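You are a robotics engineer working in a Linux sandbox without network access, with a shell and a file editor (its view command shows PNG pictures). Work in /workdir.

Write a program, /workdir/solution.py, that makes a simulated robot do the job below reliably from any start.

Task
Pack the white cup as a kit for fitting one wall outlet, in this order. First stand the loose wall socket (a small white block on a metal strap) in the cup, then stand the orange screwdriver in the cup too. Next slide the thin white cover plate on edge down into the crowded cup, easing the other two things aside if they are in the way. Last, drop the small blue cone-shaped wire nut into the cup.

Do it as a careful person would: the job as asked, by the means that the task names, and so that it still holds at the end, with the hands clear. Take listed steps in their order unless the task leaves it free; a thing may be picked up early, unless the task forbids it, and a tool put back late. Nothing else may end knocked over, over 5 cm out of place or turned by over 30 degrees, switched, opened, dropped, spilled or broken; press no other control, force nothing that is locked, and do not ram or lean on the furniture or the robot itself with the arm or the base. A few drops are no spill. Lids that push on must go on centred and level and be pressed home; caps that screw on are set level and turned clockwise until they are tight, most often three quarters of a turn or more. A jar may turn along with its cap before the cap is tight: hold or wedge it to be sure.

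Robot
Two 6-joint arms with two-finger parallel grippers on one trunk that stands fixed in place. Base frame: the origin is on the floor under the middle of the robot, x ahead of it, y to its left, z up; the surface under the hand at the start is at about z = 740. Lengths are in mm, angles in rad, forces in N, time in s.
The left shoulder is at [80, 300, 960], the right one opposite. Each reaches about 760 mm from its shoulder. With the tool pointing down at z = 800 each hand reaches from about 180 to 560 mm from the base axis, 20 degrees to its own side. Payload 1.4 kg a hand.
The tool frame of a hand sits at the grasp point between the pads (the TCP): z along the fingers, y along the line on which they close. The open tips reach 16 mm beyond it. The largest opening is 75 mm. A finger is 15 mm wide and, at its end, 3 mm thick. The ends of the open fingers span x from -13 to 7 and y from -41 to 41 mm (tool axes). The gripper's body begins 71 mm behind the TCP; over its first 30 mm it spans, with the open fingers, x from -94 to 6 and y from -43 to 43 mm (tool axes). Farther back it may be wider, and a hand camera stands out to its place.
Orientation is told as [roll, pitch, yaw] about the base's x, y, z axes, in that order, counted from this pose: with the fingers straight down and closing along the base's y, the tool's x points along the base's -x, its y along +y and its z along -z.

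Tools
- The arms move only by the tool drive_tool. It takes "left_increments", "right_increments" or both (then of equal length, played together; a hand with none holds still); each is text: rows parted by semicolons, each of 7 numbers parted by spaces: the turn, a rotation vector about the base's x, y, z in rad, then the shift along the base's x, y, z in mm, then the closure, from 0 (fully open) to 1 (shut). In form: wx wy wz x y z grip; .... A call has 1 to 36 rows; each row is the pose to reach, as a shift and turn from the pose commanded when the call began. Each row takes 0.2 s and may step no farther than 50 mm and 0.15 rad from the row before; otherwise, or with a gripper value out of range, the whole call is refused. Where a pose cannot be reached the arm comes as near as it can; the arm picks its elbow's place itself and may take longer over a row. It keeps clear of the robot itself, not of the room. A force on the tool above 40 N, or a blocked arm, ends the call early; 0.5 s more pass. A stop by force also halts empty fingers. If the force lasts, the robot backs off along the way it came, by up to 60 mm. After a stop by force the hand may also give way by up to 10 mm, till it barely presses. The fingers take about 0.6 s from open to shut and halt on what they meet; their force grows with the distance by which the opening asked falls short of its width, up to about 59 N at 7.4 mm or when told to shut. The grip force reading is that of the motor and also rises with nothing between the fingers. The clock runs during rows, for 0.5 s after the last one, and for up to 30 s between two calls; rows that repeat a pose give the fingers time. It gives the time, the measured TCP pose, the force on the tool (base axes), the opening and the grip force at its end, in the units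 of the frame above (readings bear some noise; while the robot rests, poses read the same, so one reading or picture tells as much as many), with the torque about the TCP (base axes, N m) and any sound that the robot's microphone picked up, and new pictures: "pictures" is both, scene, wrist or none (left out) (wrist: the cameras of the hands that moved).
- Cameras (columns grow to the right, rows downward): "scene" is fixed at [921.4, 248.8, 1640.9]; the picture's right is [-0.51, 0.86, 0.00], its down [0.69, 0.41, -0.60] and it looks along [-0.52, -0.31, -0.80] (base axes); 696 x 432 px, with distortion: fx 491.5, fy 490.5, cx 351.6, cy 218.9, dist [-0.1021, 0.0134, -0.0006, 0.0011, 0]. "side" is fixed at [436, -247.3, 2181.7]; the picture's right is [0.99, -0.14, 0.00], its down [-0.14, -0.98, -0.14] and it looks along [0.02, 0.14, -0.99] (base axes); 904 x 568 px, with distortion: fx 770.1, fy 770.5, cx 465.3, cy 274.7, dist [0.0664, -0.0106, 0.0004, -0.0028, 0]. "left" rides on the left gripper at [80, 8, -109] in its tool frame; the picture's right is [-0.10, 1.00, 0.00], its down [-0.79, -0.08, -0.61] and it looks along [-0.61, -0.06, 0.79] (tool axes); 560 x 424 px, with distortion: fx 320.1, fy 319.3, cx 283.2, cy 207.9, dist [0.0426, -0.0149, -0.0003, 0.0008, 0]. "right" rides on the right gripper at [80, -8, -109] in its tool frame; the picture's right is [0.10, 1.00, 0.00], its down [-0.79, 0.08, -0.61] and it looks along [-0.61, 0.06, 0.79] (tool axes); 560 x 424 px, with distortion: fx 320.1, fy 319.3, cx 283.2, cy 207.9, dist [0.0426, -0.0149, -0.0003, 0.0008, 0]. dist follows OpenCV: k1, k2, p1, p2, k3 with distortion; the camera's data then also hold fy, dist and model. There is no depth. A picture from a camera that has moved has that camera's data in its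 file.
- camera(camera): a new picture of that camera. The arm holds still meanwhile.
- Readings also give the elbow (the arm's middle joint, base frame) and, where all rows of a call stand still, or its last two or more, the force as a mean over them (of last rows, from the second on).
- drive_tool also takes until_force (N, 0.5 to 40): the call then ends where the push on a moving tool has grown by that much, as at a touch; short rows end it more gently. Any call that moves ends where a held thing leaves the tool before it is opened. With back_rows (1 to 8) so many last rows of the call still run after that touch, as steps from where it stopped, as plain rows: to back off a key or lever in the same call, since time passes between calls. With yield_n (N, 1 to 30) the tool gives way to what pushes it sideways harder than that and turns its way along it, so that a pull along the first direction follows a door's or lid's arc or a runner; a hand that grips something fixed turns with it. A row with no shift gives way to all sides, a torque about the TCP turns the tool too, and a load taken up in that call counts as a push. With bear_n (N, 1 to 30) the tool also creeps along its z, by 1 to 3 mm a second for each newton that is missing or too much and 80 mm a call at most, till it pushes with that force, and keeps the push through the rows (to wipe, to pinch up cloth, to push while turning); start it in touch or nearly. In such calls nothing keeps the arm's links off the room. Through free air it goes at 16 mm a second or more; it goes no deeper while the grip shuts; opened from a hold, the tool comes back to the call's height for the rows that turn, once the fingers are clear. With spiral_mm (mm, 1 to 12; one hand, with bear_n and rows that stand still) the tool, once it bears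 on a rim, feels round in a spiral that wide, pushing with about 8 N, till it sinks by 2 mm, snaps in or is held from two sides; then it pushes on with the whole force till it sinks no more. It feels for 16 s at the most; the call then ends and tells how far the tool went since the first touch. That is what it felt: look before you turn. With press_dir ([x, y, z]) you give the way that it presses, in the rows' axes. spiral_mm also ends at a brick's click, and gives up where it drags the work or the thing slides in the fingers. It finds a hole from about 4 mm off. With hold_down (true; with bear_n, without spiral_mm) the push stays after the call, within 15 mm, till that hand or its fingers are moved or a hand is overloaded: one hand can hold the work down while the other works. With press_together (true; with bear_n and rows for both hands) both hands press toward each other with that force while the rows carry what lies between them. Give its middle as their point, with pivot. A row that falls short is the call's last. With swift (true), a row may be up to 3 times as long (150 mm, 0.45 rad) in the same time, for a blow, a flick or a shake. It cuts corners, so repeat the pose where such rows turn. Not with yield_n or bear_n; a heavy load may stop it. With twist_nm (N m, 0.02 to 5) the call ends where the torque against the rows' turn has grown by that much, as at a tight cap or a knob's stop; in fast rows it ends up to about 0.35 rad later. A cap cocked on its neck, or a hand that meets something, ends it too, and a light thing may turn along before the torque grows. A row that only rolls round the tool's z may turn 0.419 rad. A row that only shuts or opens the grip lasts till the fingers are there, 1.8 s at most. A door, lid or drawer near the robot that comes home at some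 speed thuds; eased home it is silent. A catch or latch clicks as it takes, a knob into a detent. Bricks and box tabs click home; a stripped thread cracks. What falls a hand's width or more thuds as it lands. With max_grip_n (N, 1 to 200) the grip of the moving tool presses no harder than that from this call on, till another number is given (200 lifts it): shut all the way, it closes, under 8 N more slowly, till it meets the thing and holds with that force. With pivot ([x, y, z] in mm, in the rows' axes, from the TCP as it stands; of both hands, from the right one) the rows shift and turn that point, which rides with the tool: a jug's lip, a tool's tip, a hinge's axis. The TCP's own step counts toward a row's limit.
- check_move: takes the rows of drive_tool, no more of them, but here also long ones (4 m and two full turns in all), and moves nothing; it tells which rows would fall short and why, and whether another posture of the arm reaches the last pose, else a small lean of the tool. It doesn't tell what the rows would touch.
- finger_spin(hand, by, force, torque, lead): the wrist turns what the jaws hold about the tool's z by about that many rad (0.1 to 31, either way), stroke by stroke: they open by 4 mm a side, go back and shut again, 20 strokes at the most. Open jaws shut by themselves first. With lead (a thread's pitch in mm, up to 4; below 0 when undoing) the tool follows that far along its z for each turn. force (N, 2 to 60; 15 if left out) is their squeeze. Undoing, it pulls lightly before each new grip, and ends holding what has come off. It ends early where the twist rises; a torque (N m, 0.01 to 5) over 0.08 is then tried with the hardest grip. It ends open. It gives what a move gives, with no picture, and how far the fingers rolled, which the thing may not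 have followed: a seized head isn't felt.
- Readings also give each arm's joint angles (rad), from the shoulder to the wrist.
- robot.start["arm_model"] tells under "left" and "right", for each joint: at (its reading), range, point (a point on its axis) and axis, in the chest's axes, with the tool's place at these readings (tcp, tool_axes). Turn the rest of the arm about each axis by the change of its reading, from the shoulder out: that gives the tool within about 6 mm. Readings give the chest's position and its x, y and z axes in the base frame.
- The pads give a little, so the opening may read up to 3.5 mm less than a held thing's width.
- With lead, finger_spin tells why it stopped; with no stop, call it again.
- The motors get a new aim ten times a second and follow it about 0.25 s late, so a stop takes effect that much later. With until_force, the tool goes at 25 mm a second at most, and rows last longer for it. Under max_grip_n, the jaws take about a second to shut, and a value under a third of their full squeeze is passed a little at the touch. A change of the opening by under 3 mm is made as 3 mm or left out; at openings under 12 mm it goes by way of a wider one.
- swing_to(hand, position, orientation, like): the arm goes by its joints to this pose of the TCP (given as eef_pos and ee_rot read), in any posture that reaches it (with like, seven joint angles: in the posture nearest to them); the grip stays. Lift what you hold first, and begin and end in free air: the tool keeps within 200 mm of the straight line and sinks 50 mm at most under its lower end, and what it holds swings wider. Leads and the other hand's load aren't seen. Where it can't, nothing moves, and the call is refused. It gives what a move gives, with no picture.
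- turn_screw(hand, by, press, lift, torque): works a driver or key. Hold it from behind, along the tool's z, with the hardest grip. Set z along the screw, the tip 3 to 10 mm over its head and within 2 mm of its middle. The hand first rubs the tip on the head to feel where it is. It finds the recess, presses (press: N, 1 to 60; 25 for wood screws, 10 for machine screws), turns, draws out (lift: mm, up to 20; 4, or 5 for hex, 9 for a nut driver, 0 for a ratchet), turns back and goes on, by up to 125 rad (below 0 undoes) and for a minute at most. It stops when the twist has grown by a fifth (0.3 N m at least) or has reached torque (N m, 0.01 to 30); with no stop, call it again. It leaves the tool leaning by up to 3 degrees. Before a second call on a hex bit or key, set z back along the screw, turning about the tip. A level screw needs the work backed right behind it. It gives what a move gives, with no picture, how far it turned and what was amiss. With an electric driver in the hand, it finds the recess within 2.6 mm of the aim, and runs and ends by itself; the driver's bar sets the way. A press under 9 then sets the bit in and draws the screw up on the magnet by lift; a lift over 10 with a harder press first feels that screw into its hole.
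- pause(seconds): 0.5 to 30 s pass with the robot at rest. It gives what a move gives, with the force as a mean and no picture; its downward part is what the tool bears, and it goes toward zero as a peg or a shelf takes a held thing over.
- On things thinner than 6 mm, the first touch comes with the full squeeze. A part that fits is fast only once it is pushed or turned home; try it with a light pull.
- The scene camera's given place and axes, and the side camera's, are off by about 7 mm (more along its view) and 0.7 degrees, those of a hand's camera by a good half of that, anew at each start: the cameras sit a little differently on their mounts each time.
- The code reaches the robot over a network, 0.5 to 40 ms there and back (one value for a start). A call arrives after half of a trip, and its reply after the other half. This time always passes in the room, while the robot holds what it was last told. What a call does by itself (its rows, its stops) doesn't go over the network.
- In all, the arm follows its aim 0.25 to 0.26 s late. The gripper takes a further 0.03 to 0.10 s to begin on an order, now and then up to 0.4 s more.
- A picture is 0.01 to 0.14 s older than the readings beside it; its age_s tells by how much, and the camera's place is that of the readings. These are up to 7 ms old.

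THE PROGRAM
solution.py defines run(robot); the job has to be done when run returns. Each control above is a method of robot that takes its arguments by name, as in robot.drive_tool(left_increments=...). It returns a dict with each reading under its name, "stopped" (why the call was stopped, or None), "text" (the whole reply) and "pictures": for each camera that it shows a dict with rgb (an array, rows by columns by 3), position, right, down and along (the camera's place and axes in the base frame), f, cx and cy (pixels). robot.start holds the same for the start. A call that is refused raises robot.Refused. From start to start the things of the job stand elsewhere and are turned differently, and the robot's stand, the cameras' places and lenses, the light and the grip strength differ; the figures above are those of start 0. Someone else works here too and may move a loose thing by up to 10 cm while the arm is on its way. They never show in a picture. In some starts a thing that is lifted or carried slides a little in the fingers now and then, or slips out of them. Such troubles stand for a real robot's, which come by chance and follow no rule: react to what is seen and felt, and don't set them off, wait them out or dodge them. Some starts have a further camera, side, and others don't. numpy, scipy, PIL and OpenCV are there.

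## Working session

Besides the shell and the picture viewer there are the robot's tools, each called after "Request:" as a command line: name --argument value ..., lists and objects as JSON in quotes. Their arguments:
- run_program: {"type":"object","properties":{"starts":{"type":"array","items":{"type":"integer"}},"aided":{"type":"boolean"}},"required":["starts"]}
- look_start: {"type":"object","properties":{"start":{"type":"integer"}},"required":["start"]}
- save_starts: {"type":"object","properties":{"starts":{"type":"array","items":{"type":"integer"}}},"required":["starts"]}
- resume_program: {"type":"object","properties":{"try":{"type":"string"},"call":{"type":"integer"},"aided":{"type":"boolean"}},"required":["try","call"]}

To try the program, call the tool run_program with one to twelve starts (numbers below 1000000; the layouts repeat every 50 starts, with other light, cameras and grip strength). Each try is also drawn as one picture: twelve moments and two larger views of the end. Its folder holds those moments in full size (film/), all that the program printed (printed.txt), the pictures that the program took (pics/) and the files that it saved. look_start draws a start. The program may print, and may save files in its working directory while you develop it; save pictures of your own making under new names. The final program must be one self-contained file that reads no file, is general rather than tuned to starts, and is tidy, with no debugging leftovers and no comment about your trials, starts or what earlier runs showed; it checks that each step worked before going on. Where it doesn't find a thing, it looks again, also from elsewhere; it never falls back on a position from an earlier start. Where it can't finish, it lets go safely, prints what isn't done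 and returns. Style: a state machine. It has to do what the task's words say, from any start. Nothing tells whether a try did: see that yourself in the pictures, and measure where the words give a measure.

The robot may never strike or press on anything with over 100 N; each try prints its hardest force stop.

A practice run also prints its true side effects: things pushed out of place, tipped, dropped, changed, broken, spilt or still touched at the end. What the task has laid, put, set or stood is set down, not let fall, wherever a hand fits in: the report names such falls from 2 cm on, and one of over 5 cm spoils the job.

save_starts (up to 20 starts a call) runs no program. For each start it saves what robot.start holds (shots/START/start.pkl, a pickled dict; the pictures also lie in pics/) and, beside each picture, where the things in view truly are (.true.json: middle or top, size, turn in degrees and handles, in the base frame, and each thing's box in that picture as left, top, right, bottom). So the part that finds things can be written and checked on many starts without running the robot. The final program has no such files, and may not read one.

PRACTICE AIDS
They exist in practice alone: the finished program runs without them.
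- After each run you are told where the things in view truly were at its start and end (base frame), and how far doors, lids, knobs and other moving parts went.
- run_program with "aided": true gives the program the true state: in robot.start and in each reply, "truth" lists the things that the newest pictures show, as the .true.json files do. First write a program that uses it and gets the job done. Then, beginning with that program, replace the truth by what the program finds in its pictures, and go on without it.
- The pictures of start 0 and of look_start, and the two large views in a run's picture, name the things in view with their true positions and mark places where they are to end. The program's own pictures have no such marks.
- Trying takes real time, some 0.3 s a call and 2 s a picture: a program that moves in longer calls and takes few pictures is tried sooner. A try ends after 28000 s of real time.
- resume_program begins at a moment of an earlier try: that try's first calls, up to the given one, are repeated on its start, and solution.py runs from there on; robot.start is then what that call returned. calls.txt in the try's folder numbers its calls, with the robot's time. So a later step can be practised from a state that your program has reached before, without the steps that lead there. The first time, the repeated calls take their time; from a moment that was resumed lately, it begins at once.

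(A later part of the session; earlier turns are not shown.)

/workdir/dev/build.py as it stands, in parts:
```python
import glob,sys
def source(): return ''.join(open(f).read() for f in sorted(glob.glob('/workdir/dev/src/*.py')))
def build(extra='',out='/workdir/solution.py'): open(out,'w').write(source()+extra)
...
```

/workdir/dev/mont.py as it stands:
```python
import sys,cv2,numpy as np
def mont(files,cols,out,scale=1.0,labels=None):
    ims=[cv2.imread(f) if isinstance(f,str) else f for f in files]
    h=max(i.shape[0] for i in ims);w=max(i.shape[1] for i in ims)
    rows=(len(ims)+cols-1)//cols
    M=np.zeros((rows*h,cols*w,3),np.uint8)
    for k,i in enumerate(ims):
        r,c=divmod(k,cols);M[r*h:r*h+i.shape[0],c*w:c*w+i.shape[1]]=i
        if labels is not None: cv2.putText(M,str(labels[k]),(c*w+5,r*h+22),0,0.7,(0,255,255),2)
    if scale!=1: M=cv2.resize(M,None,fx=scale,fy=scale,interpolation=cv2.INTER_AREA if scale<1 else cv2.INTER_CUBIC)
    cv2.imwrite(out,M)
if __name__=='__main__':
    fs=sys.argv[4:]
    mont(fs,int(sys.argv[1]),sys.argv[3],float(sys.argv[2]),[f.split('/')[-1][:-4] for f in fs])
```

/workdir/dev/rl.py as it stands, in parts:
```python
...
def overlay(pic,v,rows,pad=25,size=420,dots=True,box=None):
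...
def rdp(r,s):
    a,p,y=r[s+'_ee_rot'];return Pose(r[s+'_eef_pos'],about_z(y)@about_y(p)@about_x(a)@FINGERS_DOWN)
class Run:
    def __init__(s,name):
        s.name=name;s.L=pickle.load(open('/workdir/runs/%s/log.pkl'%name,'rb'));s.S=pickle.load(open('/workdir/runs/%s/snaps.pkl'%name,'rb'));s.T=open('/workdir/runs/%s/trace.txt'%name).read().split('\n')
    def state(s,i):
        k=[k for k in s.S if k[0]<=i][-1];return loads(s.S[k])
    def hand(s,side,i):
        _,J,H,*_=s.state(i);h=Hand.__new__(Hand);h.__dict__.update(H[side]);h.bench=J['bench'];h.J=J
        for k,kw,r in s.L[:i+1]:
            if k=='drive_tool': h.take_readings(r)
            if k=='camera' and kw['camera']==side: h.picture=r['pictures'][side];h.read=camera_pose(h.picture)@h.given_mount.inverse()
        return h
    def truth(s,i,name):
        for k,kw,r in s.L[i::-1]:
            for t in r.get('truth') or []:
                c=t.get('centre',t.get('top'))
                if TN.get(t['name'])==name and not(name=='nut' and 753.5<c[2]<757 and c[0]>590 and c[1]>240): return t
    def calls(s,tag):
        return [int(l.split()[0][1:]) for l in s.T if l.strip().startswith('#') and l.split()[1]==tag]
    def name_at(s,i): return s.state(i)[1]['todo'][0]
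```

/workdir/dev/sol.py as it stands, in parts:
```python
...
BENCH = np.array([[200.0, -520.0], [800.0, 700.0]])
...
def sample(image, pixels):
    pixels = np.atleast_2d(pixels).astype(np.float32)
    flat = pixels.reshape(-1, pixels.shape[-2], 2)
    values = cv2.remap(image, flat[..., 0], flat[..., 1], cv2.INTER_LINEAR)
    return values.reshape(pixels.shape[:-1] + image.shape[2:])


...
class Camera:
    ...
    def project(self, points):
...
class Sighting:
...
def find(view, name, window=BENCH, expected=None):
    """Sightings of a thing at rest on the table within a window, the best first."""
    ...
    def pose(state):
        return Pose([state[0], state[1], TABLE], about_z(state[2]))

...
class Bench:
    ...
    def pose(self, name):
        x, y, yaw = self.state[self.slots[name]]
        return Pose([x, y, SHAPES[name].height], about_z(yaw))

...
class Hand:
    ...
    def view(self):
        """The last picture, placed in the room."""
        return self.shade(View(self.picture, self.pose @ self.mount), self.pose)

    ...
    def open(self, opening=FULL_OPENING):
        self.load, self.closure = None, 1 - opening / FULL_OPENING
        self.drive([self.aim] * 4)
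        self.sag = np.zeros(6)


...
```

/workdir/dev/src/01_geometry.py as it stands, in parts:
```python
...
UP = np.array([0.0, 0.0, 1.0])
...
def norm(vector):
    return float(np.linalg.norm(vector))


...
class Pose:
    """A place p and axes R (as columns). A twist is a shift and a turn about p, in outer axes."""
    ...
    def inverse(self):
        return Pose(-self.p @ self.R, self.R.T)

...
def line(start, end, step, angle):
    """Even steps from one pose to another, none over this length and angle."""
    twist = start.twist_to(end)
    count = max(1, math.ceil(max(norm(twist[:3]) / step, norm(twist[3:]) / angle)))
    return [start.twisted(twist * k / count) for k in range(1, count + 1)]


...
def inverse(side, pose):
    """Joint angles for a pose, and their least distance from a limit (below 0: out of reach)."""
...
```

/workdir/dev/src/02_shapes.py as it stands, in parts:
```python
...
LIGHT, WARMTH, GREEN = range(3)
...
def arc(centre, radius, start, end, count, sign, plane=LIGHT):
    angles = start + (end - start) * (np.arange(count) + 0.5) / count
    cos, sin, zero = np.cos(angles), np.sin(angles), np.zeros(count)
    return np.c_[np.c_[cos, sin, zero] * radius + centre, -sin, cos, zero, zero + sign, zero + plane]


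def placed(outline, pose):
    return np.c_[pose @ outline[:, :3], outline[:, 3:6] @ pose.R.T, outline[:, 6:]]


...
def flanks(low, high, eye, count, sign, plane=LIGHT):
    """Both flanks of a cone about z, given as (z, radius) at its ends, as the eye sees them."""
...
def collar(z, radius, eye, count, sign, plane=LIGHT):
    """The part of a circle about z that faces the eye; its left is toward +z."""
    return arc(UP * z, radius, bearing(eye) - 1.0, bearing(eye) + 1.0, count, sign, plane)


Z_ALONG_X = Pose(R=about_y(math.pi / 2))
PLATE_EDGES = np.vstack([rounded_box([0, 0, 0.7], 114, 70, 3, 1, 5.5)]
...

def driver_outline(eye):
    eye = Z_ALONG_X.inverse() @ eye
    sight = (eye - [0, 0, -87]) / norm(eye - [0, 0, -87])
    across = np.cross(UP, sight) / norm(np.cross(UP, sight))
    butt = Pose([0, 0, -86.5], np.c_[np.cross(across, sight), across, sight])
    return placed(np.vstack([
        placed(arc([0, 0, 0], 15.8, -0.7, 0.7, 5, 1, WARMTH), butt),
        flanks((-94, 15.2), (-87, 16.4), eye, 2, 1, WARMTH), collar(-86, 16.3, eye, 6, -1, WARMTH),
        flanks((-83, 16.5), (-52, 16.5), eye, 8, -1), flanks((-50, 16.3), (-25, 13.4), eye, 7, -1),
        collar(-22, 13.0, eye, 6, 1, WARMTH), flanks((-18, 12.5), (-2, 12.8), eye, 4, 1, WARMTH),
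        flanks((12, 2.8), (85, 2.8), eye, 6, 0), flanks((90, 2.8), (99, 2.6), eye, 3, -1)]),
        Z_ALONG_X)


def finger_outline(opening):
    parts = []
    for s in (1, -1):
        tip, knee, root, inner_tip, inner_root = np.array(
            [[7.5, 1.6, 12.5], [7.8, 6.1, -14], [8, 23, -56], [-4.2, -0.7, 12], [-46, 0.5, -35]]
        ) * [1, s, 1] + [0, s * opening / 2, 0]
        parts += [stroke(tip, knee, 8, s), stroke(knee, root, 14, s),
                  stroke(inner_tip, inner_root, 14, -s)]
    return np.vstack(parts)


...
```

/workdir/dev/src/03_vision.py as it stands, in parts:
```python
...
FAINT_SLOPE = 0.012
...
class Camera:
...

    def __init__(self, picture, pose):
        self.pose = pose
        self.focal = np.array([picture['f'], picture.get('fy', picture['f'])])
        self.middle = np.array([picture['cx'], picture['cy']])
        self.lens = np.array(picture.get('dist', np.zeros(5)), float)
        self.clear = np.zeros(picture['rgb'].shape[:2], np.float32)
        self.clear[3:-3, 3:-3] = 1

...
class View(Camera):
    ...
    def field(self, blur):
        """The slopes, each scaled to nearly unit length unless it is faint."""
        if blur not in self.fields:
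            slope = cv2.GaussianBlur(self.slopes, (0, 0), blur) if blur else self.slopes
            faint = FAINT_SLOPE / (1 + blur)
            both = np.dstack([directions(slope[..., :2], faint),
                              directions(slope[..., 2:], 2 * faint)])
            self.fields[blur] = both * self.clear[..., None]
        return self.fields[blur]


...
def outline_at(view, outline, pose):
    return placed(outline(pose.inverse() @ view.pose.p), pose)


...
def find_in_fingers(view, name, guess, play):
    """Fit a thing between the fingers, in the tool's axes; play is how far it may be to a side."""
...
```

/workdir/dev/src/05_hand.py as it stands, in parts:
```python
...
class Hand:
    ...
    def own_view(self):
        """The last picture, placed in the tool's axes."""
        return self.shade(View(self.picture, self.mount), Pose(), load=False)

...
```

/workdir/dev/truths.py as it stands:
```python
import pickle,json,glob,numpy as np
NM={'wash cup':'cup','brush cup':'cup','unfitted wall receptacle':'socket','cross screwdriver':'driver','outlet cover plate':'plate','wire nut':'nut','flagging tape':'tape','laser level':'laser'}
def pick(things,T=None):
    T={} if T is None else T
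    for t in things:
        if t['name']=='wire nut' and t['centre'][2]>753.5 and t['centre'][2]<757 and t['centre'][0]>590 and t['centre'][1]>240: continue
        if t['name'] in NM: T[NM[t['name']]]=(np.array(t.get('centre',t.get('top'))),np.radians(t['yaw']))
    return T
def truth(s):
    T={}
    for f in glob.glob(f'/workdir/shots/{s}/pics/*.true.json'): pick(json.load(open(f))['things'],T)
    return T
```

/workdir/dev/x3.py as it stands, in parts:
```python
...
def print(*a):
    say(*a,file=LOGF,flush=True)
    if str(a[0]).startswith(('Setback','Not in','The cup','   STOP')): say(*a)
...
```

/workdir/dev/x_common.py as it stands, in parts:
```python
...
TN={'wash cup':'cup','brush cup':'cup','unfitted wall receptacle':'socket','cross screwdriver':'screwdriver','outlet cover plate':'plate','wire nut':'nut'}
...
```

View /workdir/dev/m1.png

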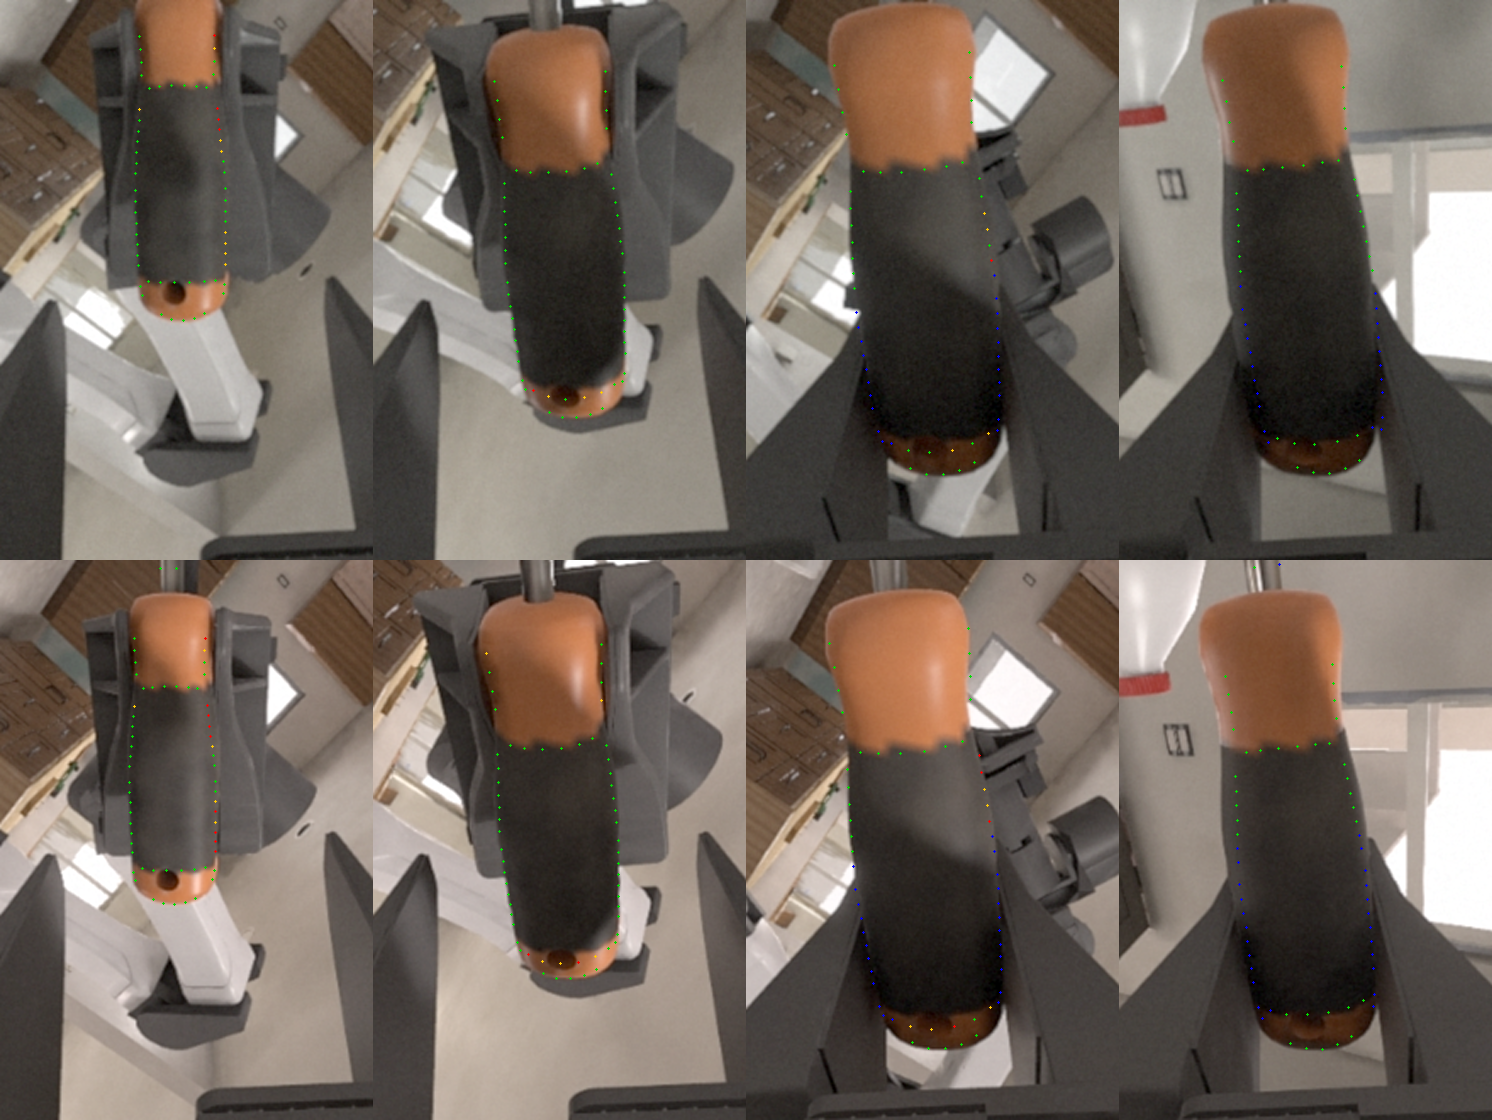

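```bash
cd /workdir; sed -n 1,60p dev/kin3.py | cut -c1-200; cat > dev/kin4.py <<'E'
from rl import *
import glob
D=[]
for run in sys.argv[1:]:
    R=Run(run);seg=0;held=None
    grips=R.calls('gripped')
    for i,(k,kw,r) in enumerate(R.L):
        if k!='drive_tool' or 'left_increments' not in kw: continue
        cl=float(kw['left_increments'].split()[-1])
        if i in grips: held=R.name_at(i);seg+=1;continue
        if cl<1: held=None
        if not held or held=='nut': continue
        t=[t for t in r.get('truth') or [] if TN.get(t['name'])==held]
        if not t: continue
        t=t[0]
        if t['foot_top_z'][0]<752 if 'foot_top_z' in t else True: continue
        if t['foot_top_z'][0]<850 and R.state(i-1)[0] in('stand_socket','stand_screwdriver','slide_plate','ease_aside','recover'): continue
        if norm(rdp(r,'left').p-rdp(r,'right').p)<150: continue
        D.append((run,seg,held,i,rdp(r,'left'),t))
print(len(D))
for d in D[:60]: print(d[0][4:],d[1],d[2][:3],d[3],np.degrees(inverse('left',d[4])[0]).round(),d[4].inverse()@np.array(d[5]['centre']),d[5]['tilt'],d[5]['yaw'])
pickle.dump([(a,b,c,d,(e.p,e.R),f) for a,b,c,d,e,f in D],open('dev/held.pkl','wb'))
E
python3 dev/kin4.py 014_start22 014_start0 014_start4 014_start5 | head -48
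```

```text
exec(open('dev/kin2.py').read().split("def feats")[0])
def jac(n,q):
    p,R,P,A=fk(n,q);return np.vstack([np.cross(A,p-P[:6]).T,A.T*100])*np.pi/180
J0={n:jac(n,ik(n,[395,300*SG[n],885],R0)[0]) for n in SG}
def feats(d,mode):
    J=d['J'].copy()
    if 'c' in mode: J[:3]-=J0[d['n']][:3]
    F=[J,np.eye(6)[:,:3]];S=[[.6,.6,.6,2.6,1.8,2.3],[3,3,3] if 'c' in mode else [12,8,4]]
    if 'G' in mode: F.append((d['J']*d['tau']*[0,1,1,4,4,4]).sum(1,keepdims=True));S.append([.3])
    if 'H' in mode: F.append((d['J']*d['tau']*[0,1,1,1,1,1]).sum(1,keepdims=True));S.append([.3])
    if 'g' in mode: F.append(d['J']*d['tau']);S.append([.01,.1,.1,.5,.5,.5])
    if 'e' in mode: F+= [d['J']*np.sin(d['qi']),d['J']*np.cos(d['qi'])];S+=[np.full(6,.4)]*2
    if 'k' in mode: F+= [d['J']*(d['qi']-[0,.46,1.63,1.05,1.57,0])];S+=[np.full(6,.5)]
    if 'm' in mode: F.append(np.vstack([d['R'],np.zeros((3,3))]));S.append([1.5,1.5,1.5])
    return np.hstack(F),np.concatenate(S)
def fit(D,mode):
    S=feats(D[0],mode)[1];w=np.ones(len(D))
    for it in range(4):
        A=np.vstack([wi*d['W']@feats(d,mode)[0] for d,wi in zip(D,w)]+[np.diag(1/S)]);b=np.concatenate([wi*d['W']@d['x'] for d,wi in zip(D,w)]+[np.zeros(len(S))])
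        x=np.linalg.lstsq(A,b,rcond=None)[0];w=np.array([min(1,4/np.linalg.norm(d['W']@(feats(d,mode)[0]@x-d['x']))) for d in D])**.5
    return x
for mode in ['','c','cG','cH','cg','cGe','cGk','cGm','G']:
    E=[];E0=[];chi=[]
    for k in keys:
        D=[d for d in OUT if (d['s'],d['n'])==k]
        for i,d in enumerate(D):
            x=fit(D[:i]+D[i+1:],mode);e=feats(d,mode)[0]@x-d['x'];chi.append(np.linalg.norm(d['W']@e))
            P0=d['obs'][0][5]
            if np.linalg.norm(P0-d['p'])<150: E.append(e[:3]+np.cross(e[3:]/100,P0-d['p']))
            if mode=='cG' and chi[-1]>8: print('   bad',k,d['tag'],[o[0] for o in d['obs']],e,chi[-1])
        if mode in('cG',): print(k,len(D),fit(D,mode))
    print('mode',mode,'median chi %.2f'%np.median(chi),'obj err med/90',np.percentile(np.linalg.norm(E,axis=1),[50,90]),np.median(np.abs(E),0))
185
start22 1 soc 16 [11. 55. 66. 78. 89.  3.] [43.  -2.8 28.8] 0 -97.0
start22 1 soc 18 [ 30.  38.  76.  56.  94. -20.] [42.1 -6.1 22.2] 29 -140.0
start22 1 soc 20 [ 22.  16. 120. -25.  90.  -1.] [38.1 -5.9 10. ] 86 -113.0
start22 1 soc 22 [ 22.  16. 122. -29.  91.  -0.] [38.7 -6.1 10. ] 87 -114.0
start22 1 soc 23 [ 22.  16. 122. -30.  90.  -1.] [37.9 -4.1 10.3] 89 -114.0
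start22 2 scr 59 [ 30.  44.  58.  68.  94. -22.] [69.1 -7.8  7.5] 154 128.0
start22 2 scr 61 [ 21.  11. 118. -26.  91.  -1.] [60.3 -6.5 -6.4] 88 5.0
start22 2 scr 63 [ 21.   9. 117. -18.  91.  -2.] [62.5 -5.9 -5.2] 93 135.0
start22 2 scr 64 [ 21.   9. 116. -19.  91.  -2.] [61.5 -6.5 -5.4] 92 118.0
start22 3 pla 88 [  5.  35. 102.  46. 105.  91.] [45.2 -2.3 23.4] 0 -2.0
start22 3 pla 90 [ 30.   8. 111.  36.  99. -19.] [39.9 -6.6 26.6] 46 -140.0
start22 3 pla 92 [ 24.  11. 128. -31.  86.  -0.] [33.  -6.9 16.8] 91 -111.0
start22 3 pla 94 [ 24.  11. 128. -32.  86.  -1.] [33.2 -6.6 16.4] 92 -111.0
start22 3 pla 95 [ 24.  11. 128. -32.  86.  -0.] [32.8 -6.2 16.4] 92 -111.0
start22 3 pla 96 [ 24.  11. 128. -32.  86.  -1.] [33.1 -7.  17.4] 92 -111.0
start22 3 pla 103 [ 24.   7. 117. -18.  86.  -0.] [36.9 -4.9 18. ] 92 -111.0
start22 3 pla 105 [ 31.   8. 111.  36.  99. -19.] [44.3 -5.9 26.5] 45 -141.0
start22 3 pla 107 [ 24.  14. 124. -31.  86.  -0.] [37.1 -6.5 18.1] 91 -111.0
start22 3 pla 109 [ 24.  14. 125. -32.  86.  -0.] [36.5 -4.2 17.4] 92 -111.0
start0 1 soc 21 [ 6. 72. 30. 80. 92.  5.] [3.7 0.2 5. ] 1 89.0
start0 1 soc 23 [ 11.  51.  69.  61.  93. -99.] [5.2 1.1 3.5] 1 -21.0
start0 1 soc 25 [ 11.  54.  73.  53.  92. -99.] [3.6 1.7 3. ] 1 -21.0
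start0 2 soc 39 [ 22.  51.  73.  58.  76. -88.] [46.1  2.9 14.2] 1 -20.0
start0 2 soc 41 [21. 53. 42. 58. 81. 22.] [46.  -1.5 18.5] 45 92.0
start0 2 soc 43 [25. 52. 62. -6. 92.  1.] [45.3 -1.2 18.1] 88 64.0
start0 2 soc 45 [25. 53. 60. -4. 93.  1.] [45.8 -3.1 18.6] 87 64.0
start0 2 soc 46 [24. 53. 59. -5. 93.  1.] [45.8 -3.4 18.7] 88 64.0
start0 2 soc 47 [25. 53. 59. -5. 94.  1.] [46.9 -1.5 18.7] 89 64.0
start0 2 soc 48 [24. 53. 60. -5. 93.  1.] [46.4 -4.2 19.5] 88 64.0
start0 2 soc 49 [25. 53. 60. -5. 93.  1.] [47.5 -1.5 18.7] 88 64.0
start4 1 soc 23 [-6. 63. 48. 81. 89. -6.] [42.9  2.1 18.9] 0 -95.0
start4 1 soc 25 [ 28.  13. 111.  43.  97. -16.] [43.8  5.8 19.9] 28 -138.0
start4 1 soc 27 [ 17.  -7. 153. -43.  93.   3.] [47.2  4.5 15.4] 85 -109.0
start4 1 soc 29 [ 17.  -7. 152. -43.  94.   3.] [47.5  2.8 15.4] 85 -109.0
start4 1 soc 30 [ 17.  -7. 152. -44.  93.   3.] [47.2  2.4 15.9] 86 -109.0
start4 1 soc 31 [ 17.  -7. 152. -43.  94.   3.] [47.5  2.2 15.9] 87 -109.0
start4 1 soc 32 [ 17.  -7. 152. -44.  94.   3.] [47.   2.2 15.6] 87 -110.0
start4 1 soc 33 [ 17.  -7. 152. -44.  94.   3.] [47.4  3.2 15.6] 87 -109.0
start4 1 soc 37 [ 17.  -3. 147. -42.  93.   2.] [47.6  3.4 15.2] 86 -110.0
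start4 1 soc 39 [ 28.  13. 111.  42.  97. -17.] [45.6  5.5 15.3] 23 -138.0
start4 1 soc 41 [ 17.  -7. 152. -44.  94.   3.] [47.1  4.2 16. ] 86 -110.0
start4 1 soc 43 [ 17.  -7. 150. -40.  94.   2.] [47.2  2.3 15.4] 85 -110.0
start4 1 soc 47 [ 17.  -3. 145. -38.  94.   2.] [47.1  3.7 15.1] 84 -110.0
start4 1 soc 49 [ 28.  13. 111.  42.  97. -17.] [45.8  5.7 15.4] 23 -138.0
start4 1 soc 51 [ 17.  -7. 150. -40.  95.   1.] [45.9  3.6 17. ] 86 -110.0
start4 1 soc 53 [ 16.  -6. 152. -46.  95.   1.] [46.3  1.7 17.2] 89 -111.0
start4 1 soc 57 [ 17.  -2. 147. -45.  95.   1.] [46.6  2.  16.7] 90 -111.0
```

```bash
cd /workdir; python3 - <<'E'
import sys;sys.path.insert(0,'/workdir/dev')
from truths import truth
import numpy as np
C=np.array([truth(s)['cup'][0][:2] for s in range(40)]);print(C.min(0),C.max(0),C.astype(int).tolist())
E
cat > dev/t_prof.py <<'E'
from rl import *
ims=[]
for run,i in (('014_start22',40),('014_start5',None),('014_start4',None)):
    R=Run(run)
    i=i or [int(l.split()[0][1:]) for l in R.T if 'see screwdriver' in l][-1]
    h=R.hand('right',i);v=h.view();s=find(v,'screwdriver',BENCH,h.bench.pose('screwdriver'))[0];print(i,s.score,s.pose.p)
    # resample in the thing's plane that faces the camera
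    e=s.pose.inverse()@v.pose.p;n=np.array([0,e[1],e[2]]);n/=norm(n);y=np.cross(n,[1,0,0])
    X,Y=np.meshgrid(np.arange(-110,40,1/8),np.arange(-22,22,1/8));P=s.pose@(X[...,None]*[1,0,0]+Y[...,None]*y)
    im=(255*(sample(h.picture['rgb'],v.project(P))[...,::-1]/255)**.7).astype(np.uint8).copy()
    for x in range(-110,40,10): cv2.line(im,((x+110)*8,0),((x+110)*8,10),(0,255,0));cv2.putText(im,str(x),((x+110)*8,24),0,.4,(0,255,0))
    for yy in (-15,-10,10,15): im[(yy+22)*8,::6]=(255,255,0)
    print(e);ims.append(im)
mont(ims,1,'dev/m1.png')
E
python3 dev/t_prof.py
```

```text
[ 448. -124.] [685. 354.] [[685, -1], [617, 90], [612, 130], [559, 162], [448, 171], [580, 70], [536, 234], [645, 90], [591, 68], [608, 188], [578, 115], [653, 136], [635, 239], [476, 349], [653, 162], [601, 232], [602, 354], [485, -8], [538, 46], [670, 54], [625, 133], [578, -8], [530, 104], [534, 83], [647, 60], [528, 103], [674, -34], [625, -124], [541, 165], [567, 57], [602, 161], [569, 266], [609, -64], [672, 43], [537, 219], [491, 100], [482, 147], [509, 117], [562, 122], [550, 84]]
40 0.8066127327125491 [ 406.4 -299.8  753.2]
[ 60.6  16.1 147.5]
67 0.7509897551994112 [ 450.3 -375.9  750.3]
[ 72.5   4.1 150.4]
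134 0.8856745809015705 [ 350.7 -293.9  753.5]
[-78.4  -8.1 141.5]
```

View /workdir/dev/m1.png

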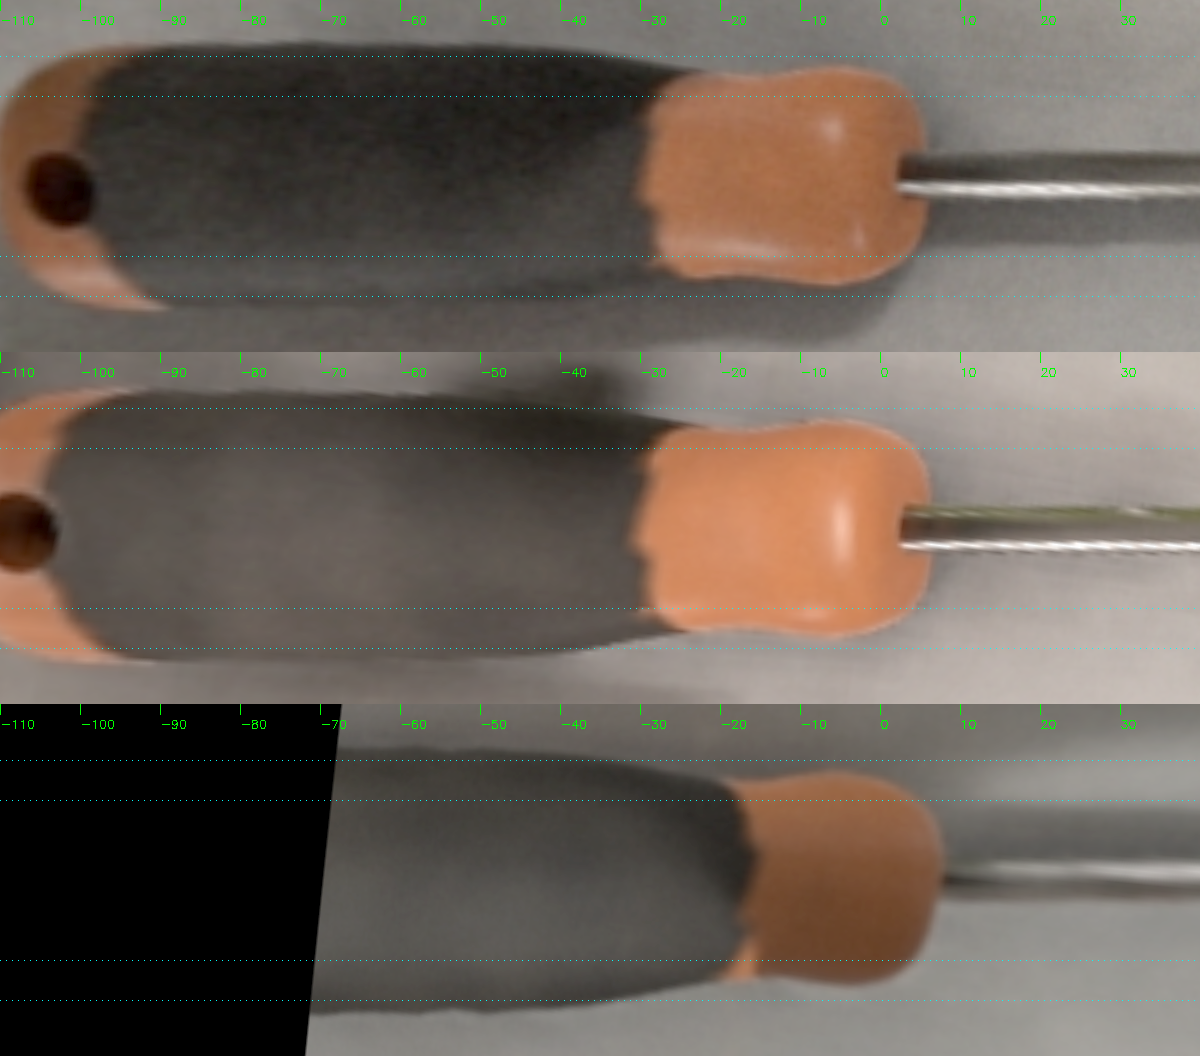

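```bash
cd /workdir; cat > dev/ed.py <<'E'
def sub(f,a,b,n=1):
    s=open('/workdir/dev/src/'+f).read();assert s.count(a)>=1,(f,a);assert n==0 or s.count(a)==n,(f,a,s.count(a));open('/workdir/dev/src/'+f,'w').write(s.replace(a,b))
def between(f,a,b,new):
    s=open('/workdir/dev/src/'+f).read();i=s.index(a);j=s.index(b,i) if b else len(s);open('/workdir/dev/src/'+f,'w').write(s[:i]+new+s[j:])
G,S,V,B,H,P,J='01_geometry.py 02_shapes.py 03_vision.py 04_bench.py 05_hand.py 06_plan.py 07_job.py'.split()
E
python3 - <<'E'
exec(open('/workdir/dev/ed.py').read())
sub(S,'''Z_ALONG_X = ''','''def dome(z, radius, eye, start, end, count):
    """A part of the edge of an orange ball on z; angles count from the side toward -z."""
    sight = (eye - UP * z) / norm(eye - UP * z)
    across = np.cross(UP, sight) / norm(np.cross(UP, sight))
    return placed(arc([0, 0, 0], radius, start, end, count, 1, WARMTH),
                  Pose(UP * z, np.c_[np.cross(across, sight), across, sight]))


Z_ALONG_X = ''')
between(S,'def driver_outline','def finger_outline','''def driver_outline(eye):
    eye = Z_ALONG_X.inverse() @ eye
    return placed(np.vstack([
        dome(-86.5, 15.8, eye, -0.7, 0.7, 5), flanks((-94, 15.2), (-87, 16.4), eye, 2, 1, WARMTH),
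        collar(-86, 16.3, eye, 6, -1, WARMTH), flanks((-83, 16.4), (-52, 16.4), eye, 8, -1),
        flanks((-50, 16.3), (-25, 13.4), eye, 7, -1), collar(-22, 13.0, eye, 6, 1, WARMTH),
        flanks((-18, 12.4), (-5, 13.3), eye, 4, 1, WARMTH), dome(-7, 13.5, eye, 1.75, 2.45, 3),
        dome(-7, 13.5, eye, -2.45, -1.75, 3), flanks((12, 2.8), (85, 2.8), eye, 6, 0),
        flanks((90, 2.8), (99, 2.6), eye, 3, -1)]), Z_ALONG_X)


''')
sub(V,'''    def __init__(self, picture, pose):
        super().__init__(picture, pose)
''','''    def __init__(self, picture, pose, faint=FAINT_SLOPE):
        super().__init__(picture, pose)
        self.faint = faint
''')
sub(V,'faint = FAINT_SLOPE / (1 + blur)','faint = self.faint / (1 + blur)')
E
python3 dev/mk.py; cat > dev/t_ih.py <<'E'
from rl import *
ims=[]
C=[]
for run in ('014_start22','014_start5','014_start4'):
    R=Run(run)
    for i in R.calls('meet')+[i for i in R.calls('load') if R.name_at(i)=='screwdriver'][:3]:
        h=R.hand('left',i);t=R.truth(i,'screwdriver')
        c=h.pose.inverse()@np.array(t['centre']);d=c-h.pose.inverse()@np.array(t['handles'][0]);d/=norm(d);y=np.cross(d,UP);y/=norm(y)
        P=Pose(c,np.c_[d,y,np.cross(d,y)]);o='%s %d T %s %.0f'%(run[9:],i,P.p,math.degrees(math.atan2(d[0],d[2])))
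        for faint in (.012,.05,.12,.3):
            v=h.own_view();v.faint=faint
            s=find_in_fingers(v,'screwdriver',P,8);o+=' | %s %.0f %.2f'%((s.pose.p-P.p).round(),math.degrees(math.atan2(s.pose.R[0,0],s.pose.R[2,0])),s.score)
            if faint==.12: ims.append(overlay(h.picture,v,outline_at(v,driver_outline,s.pose),size=400,box=(170,0,390,330)))
        print(o)
mont(ims[:10],5,'dev/m1.png')
E
python3 dev/t_ih.py
```

```text
22 48 T [69.7  1.2 82. ] 73 | [-9. -0. 18.] 68 0.60 | [-9. -0. 18.] 68 0.41 | [-9. -0. 18.] 68 0.26 | [-9. -0. 18.] 68 0.14
22 50 T [68.2  0.4 17.3] 86 | [-6.  2.  6.] 87 0.73 | [-6.  3.  2.] 90 0.52 | [-6.  3.  2.] 90 0.36 | [-6.  3.  2.] 90 0.22
22 58 T [73.6 -2.9  2.5] 78 | [-4.  2. -1.] 82 0.63 | [-4.  2. -1.] 82 0.44 | [-4.  2. -1.] 82 0.30 | [-4.  2. -1.] 82 0.18
22 62 T [74.6 -2.   0.3] 78 | [-5.  2. -2.] 84 0.74 | [-5.  2. -2.] 84 0.52 | [-5.  2. -2.] 84 0.36 | [-5.  2. -2.] 84 0.21
5 81 T [61.3 -5.5 79.6] 77 | [ -4.   5. -11.] 86 0.54 | [-8.  5.  2.] 79 0.39 | [-8.  5.  2.] 79 0.25 | [-7.  5. -1.] 81 0.14
5 83 T [70.1 -1.8 12.9] 90 | [-12.   3.   6.] 91 0.67 | [-11.   3.   5.] 91 0.48 | [-10.   3.   1.] 93 0.35 | [-10.   3.   1.] 93 0.21
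5 93 T [71.5 -6.8  2. ] 79 | [-6.  6. -5.] 84 0.63 | [-6.  6. -5.] 84 0.43 | [-6.  6. -5.] 84 0.30 | [-8.  5. -0.] 81 0.19
5 97 T [70.5 -5.   2.5] 77 | [-5.  4. -5.] 84 0.76 | [-5.  4. -5.] 84 0.52 | [-5.  4. -5.] 84 0.34 | [-5.  4. -5.] 84 0.19
5 113 T [71.5 -2.2  1.5] 79 | [-6.  1. -1.] 82 0.74 | [-6.  1. -1.] 82 0.51 | [-6.  1. -1.] 82 0.35 | [-6.  1. -1.] 82 0.20
4 143 T [74.1 -9.4 89. ] 76 | [-7.  2. 18.] 69 0.71 | [-4.  3. 10.] 76 0.54 | [-4.  3. 10.] 76 0.37 | [-4.  3. 10.] 76 0.21
4 146 T [67. -5. 34.] 77 | [-4.  4.  0.] 82 0.77 | [-4.  4.  0.] 82 0.58 | [-4.  4.  0.] 82 0.42 | [-4.  4.  0.] 82 0.26
4 152 T [62.9 -3.2 11.1] 73 | [-2.  4. -2.] 78 0.59 | [-2.  4. -2.] 78 0.40 | [-2.  4. -2.] 78 0.25 | [-2.  4. -2.] 78 0.13
4 156 T [67.5  1.1 10.5] 74 | [-7. -1. -1.] 77 0.73 | [-7. -1. -1.] 77 0.51 | [-7. -1. -1.] 77 0.34 | [-7. -1. -1.] 77 0.20
```

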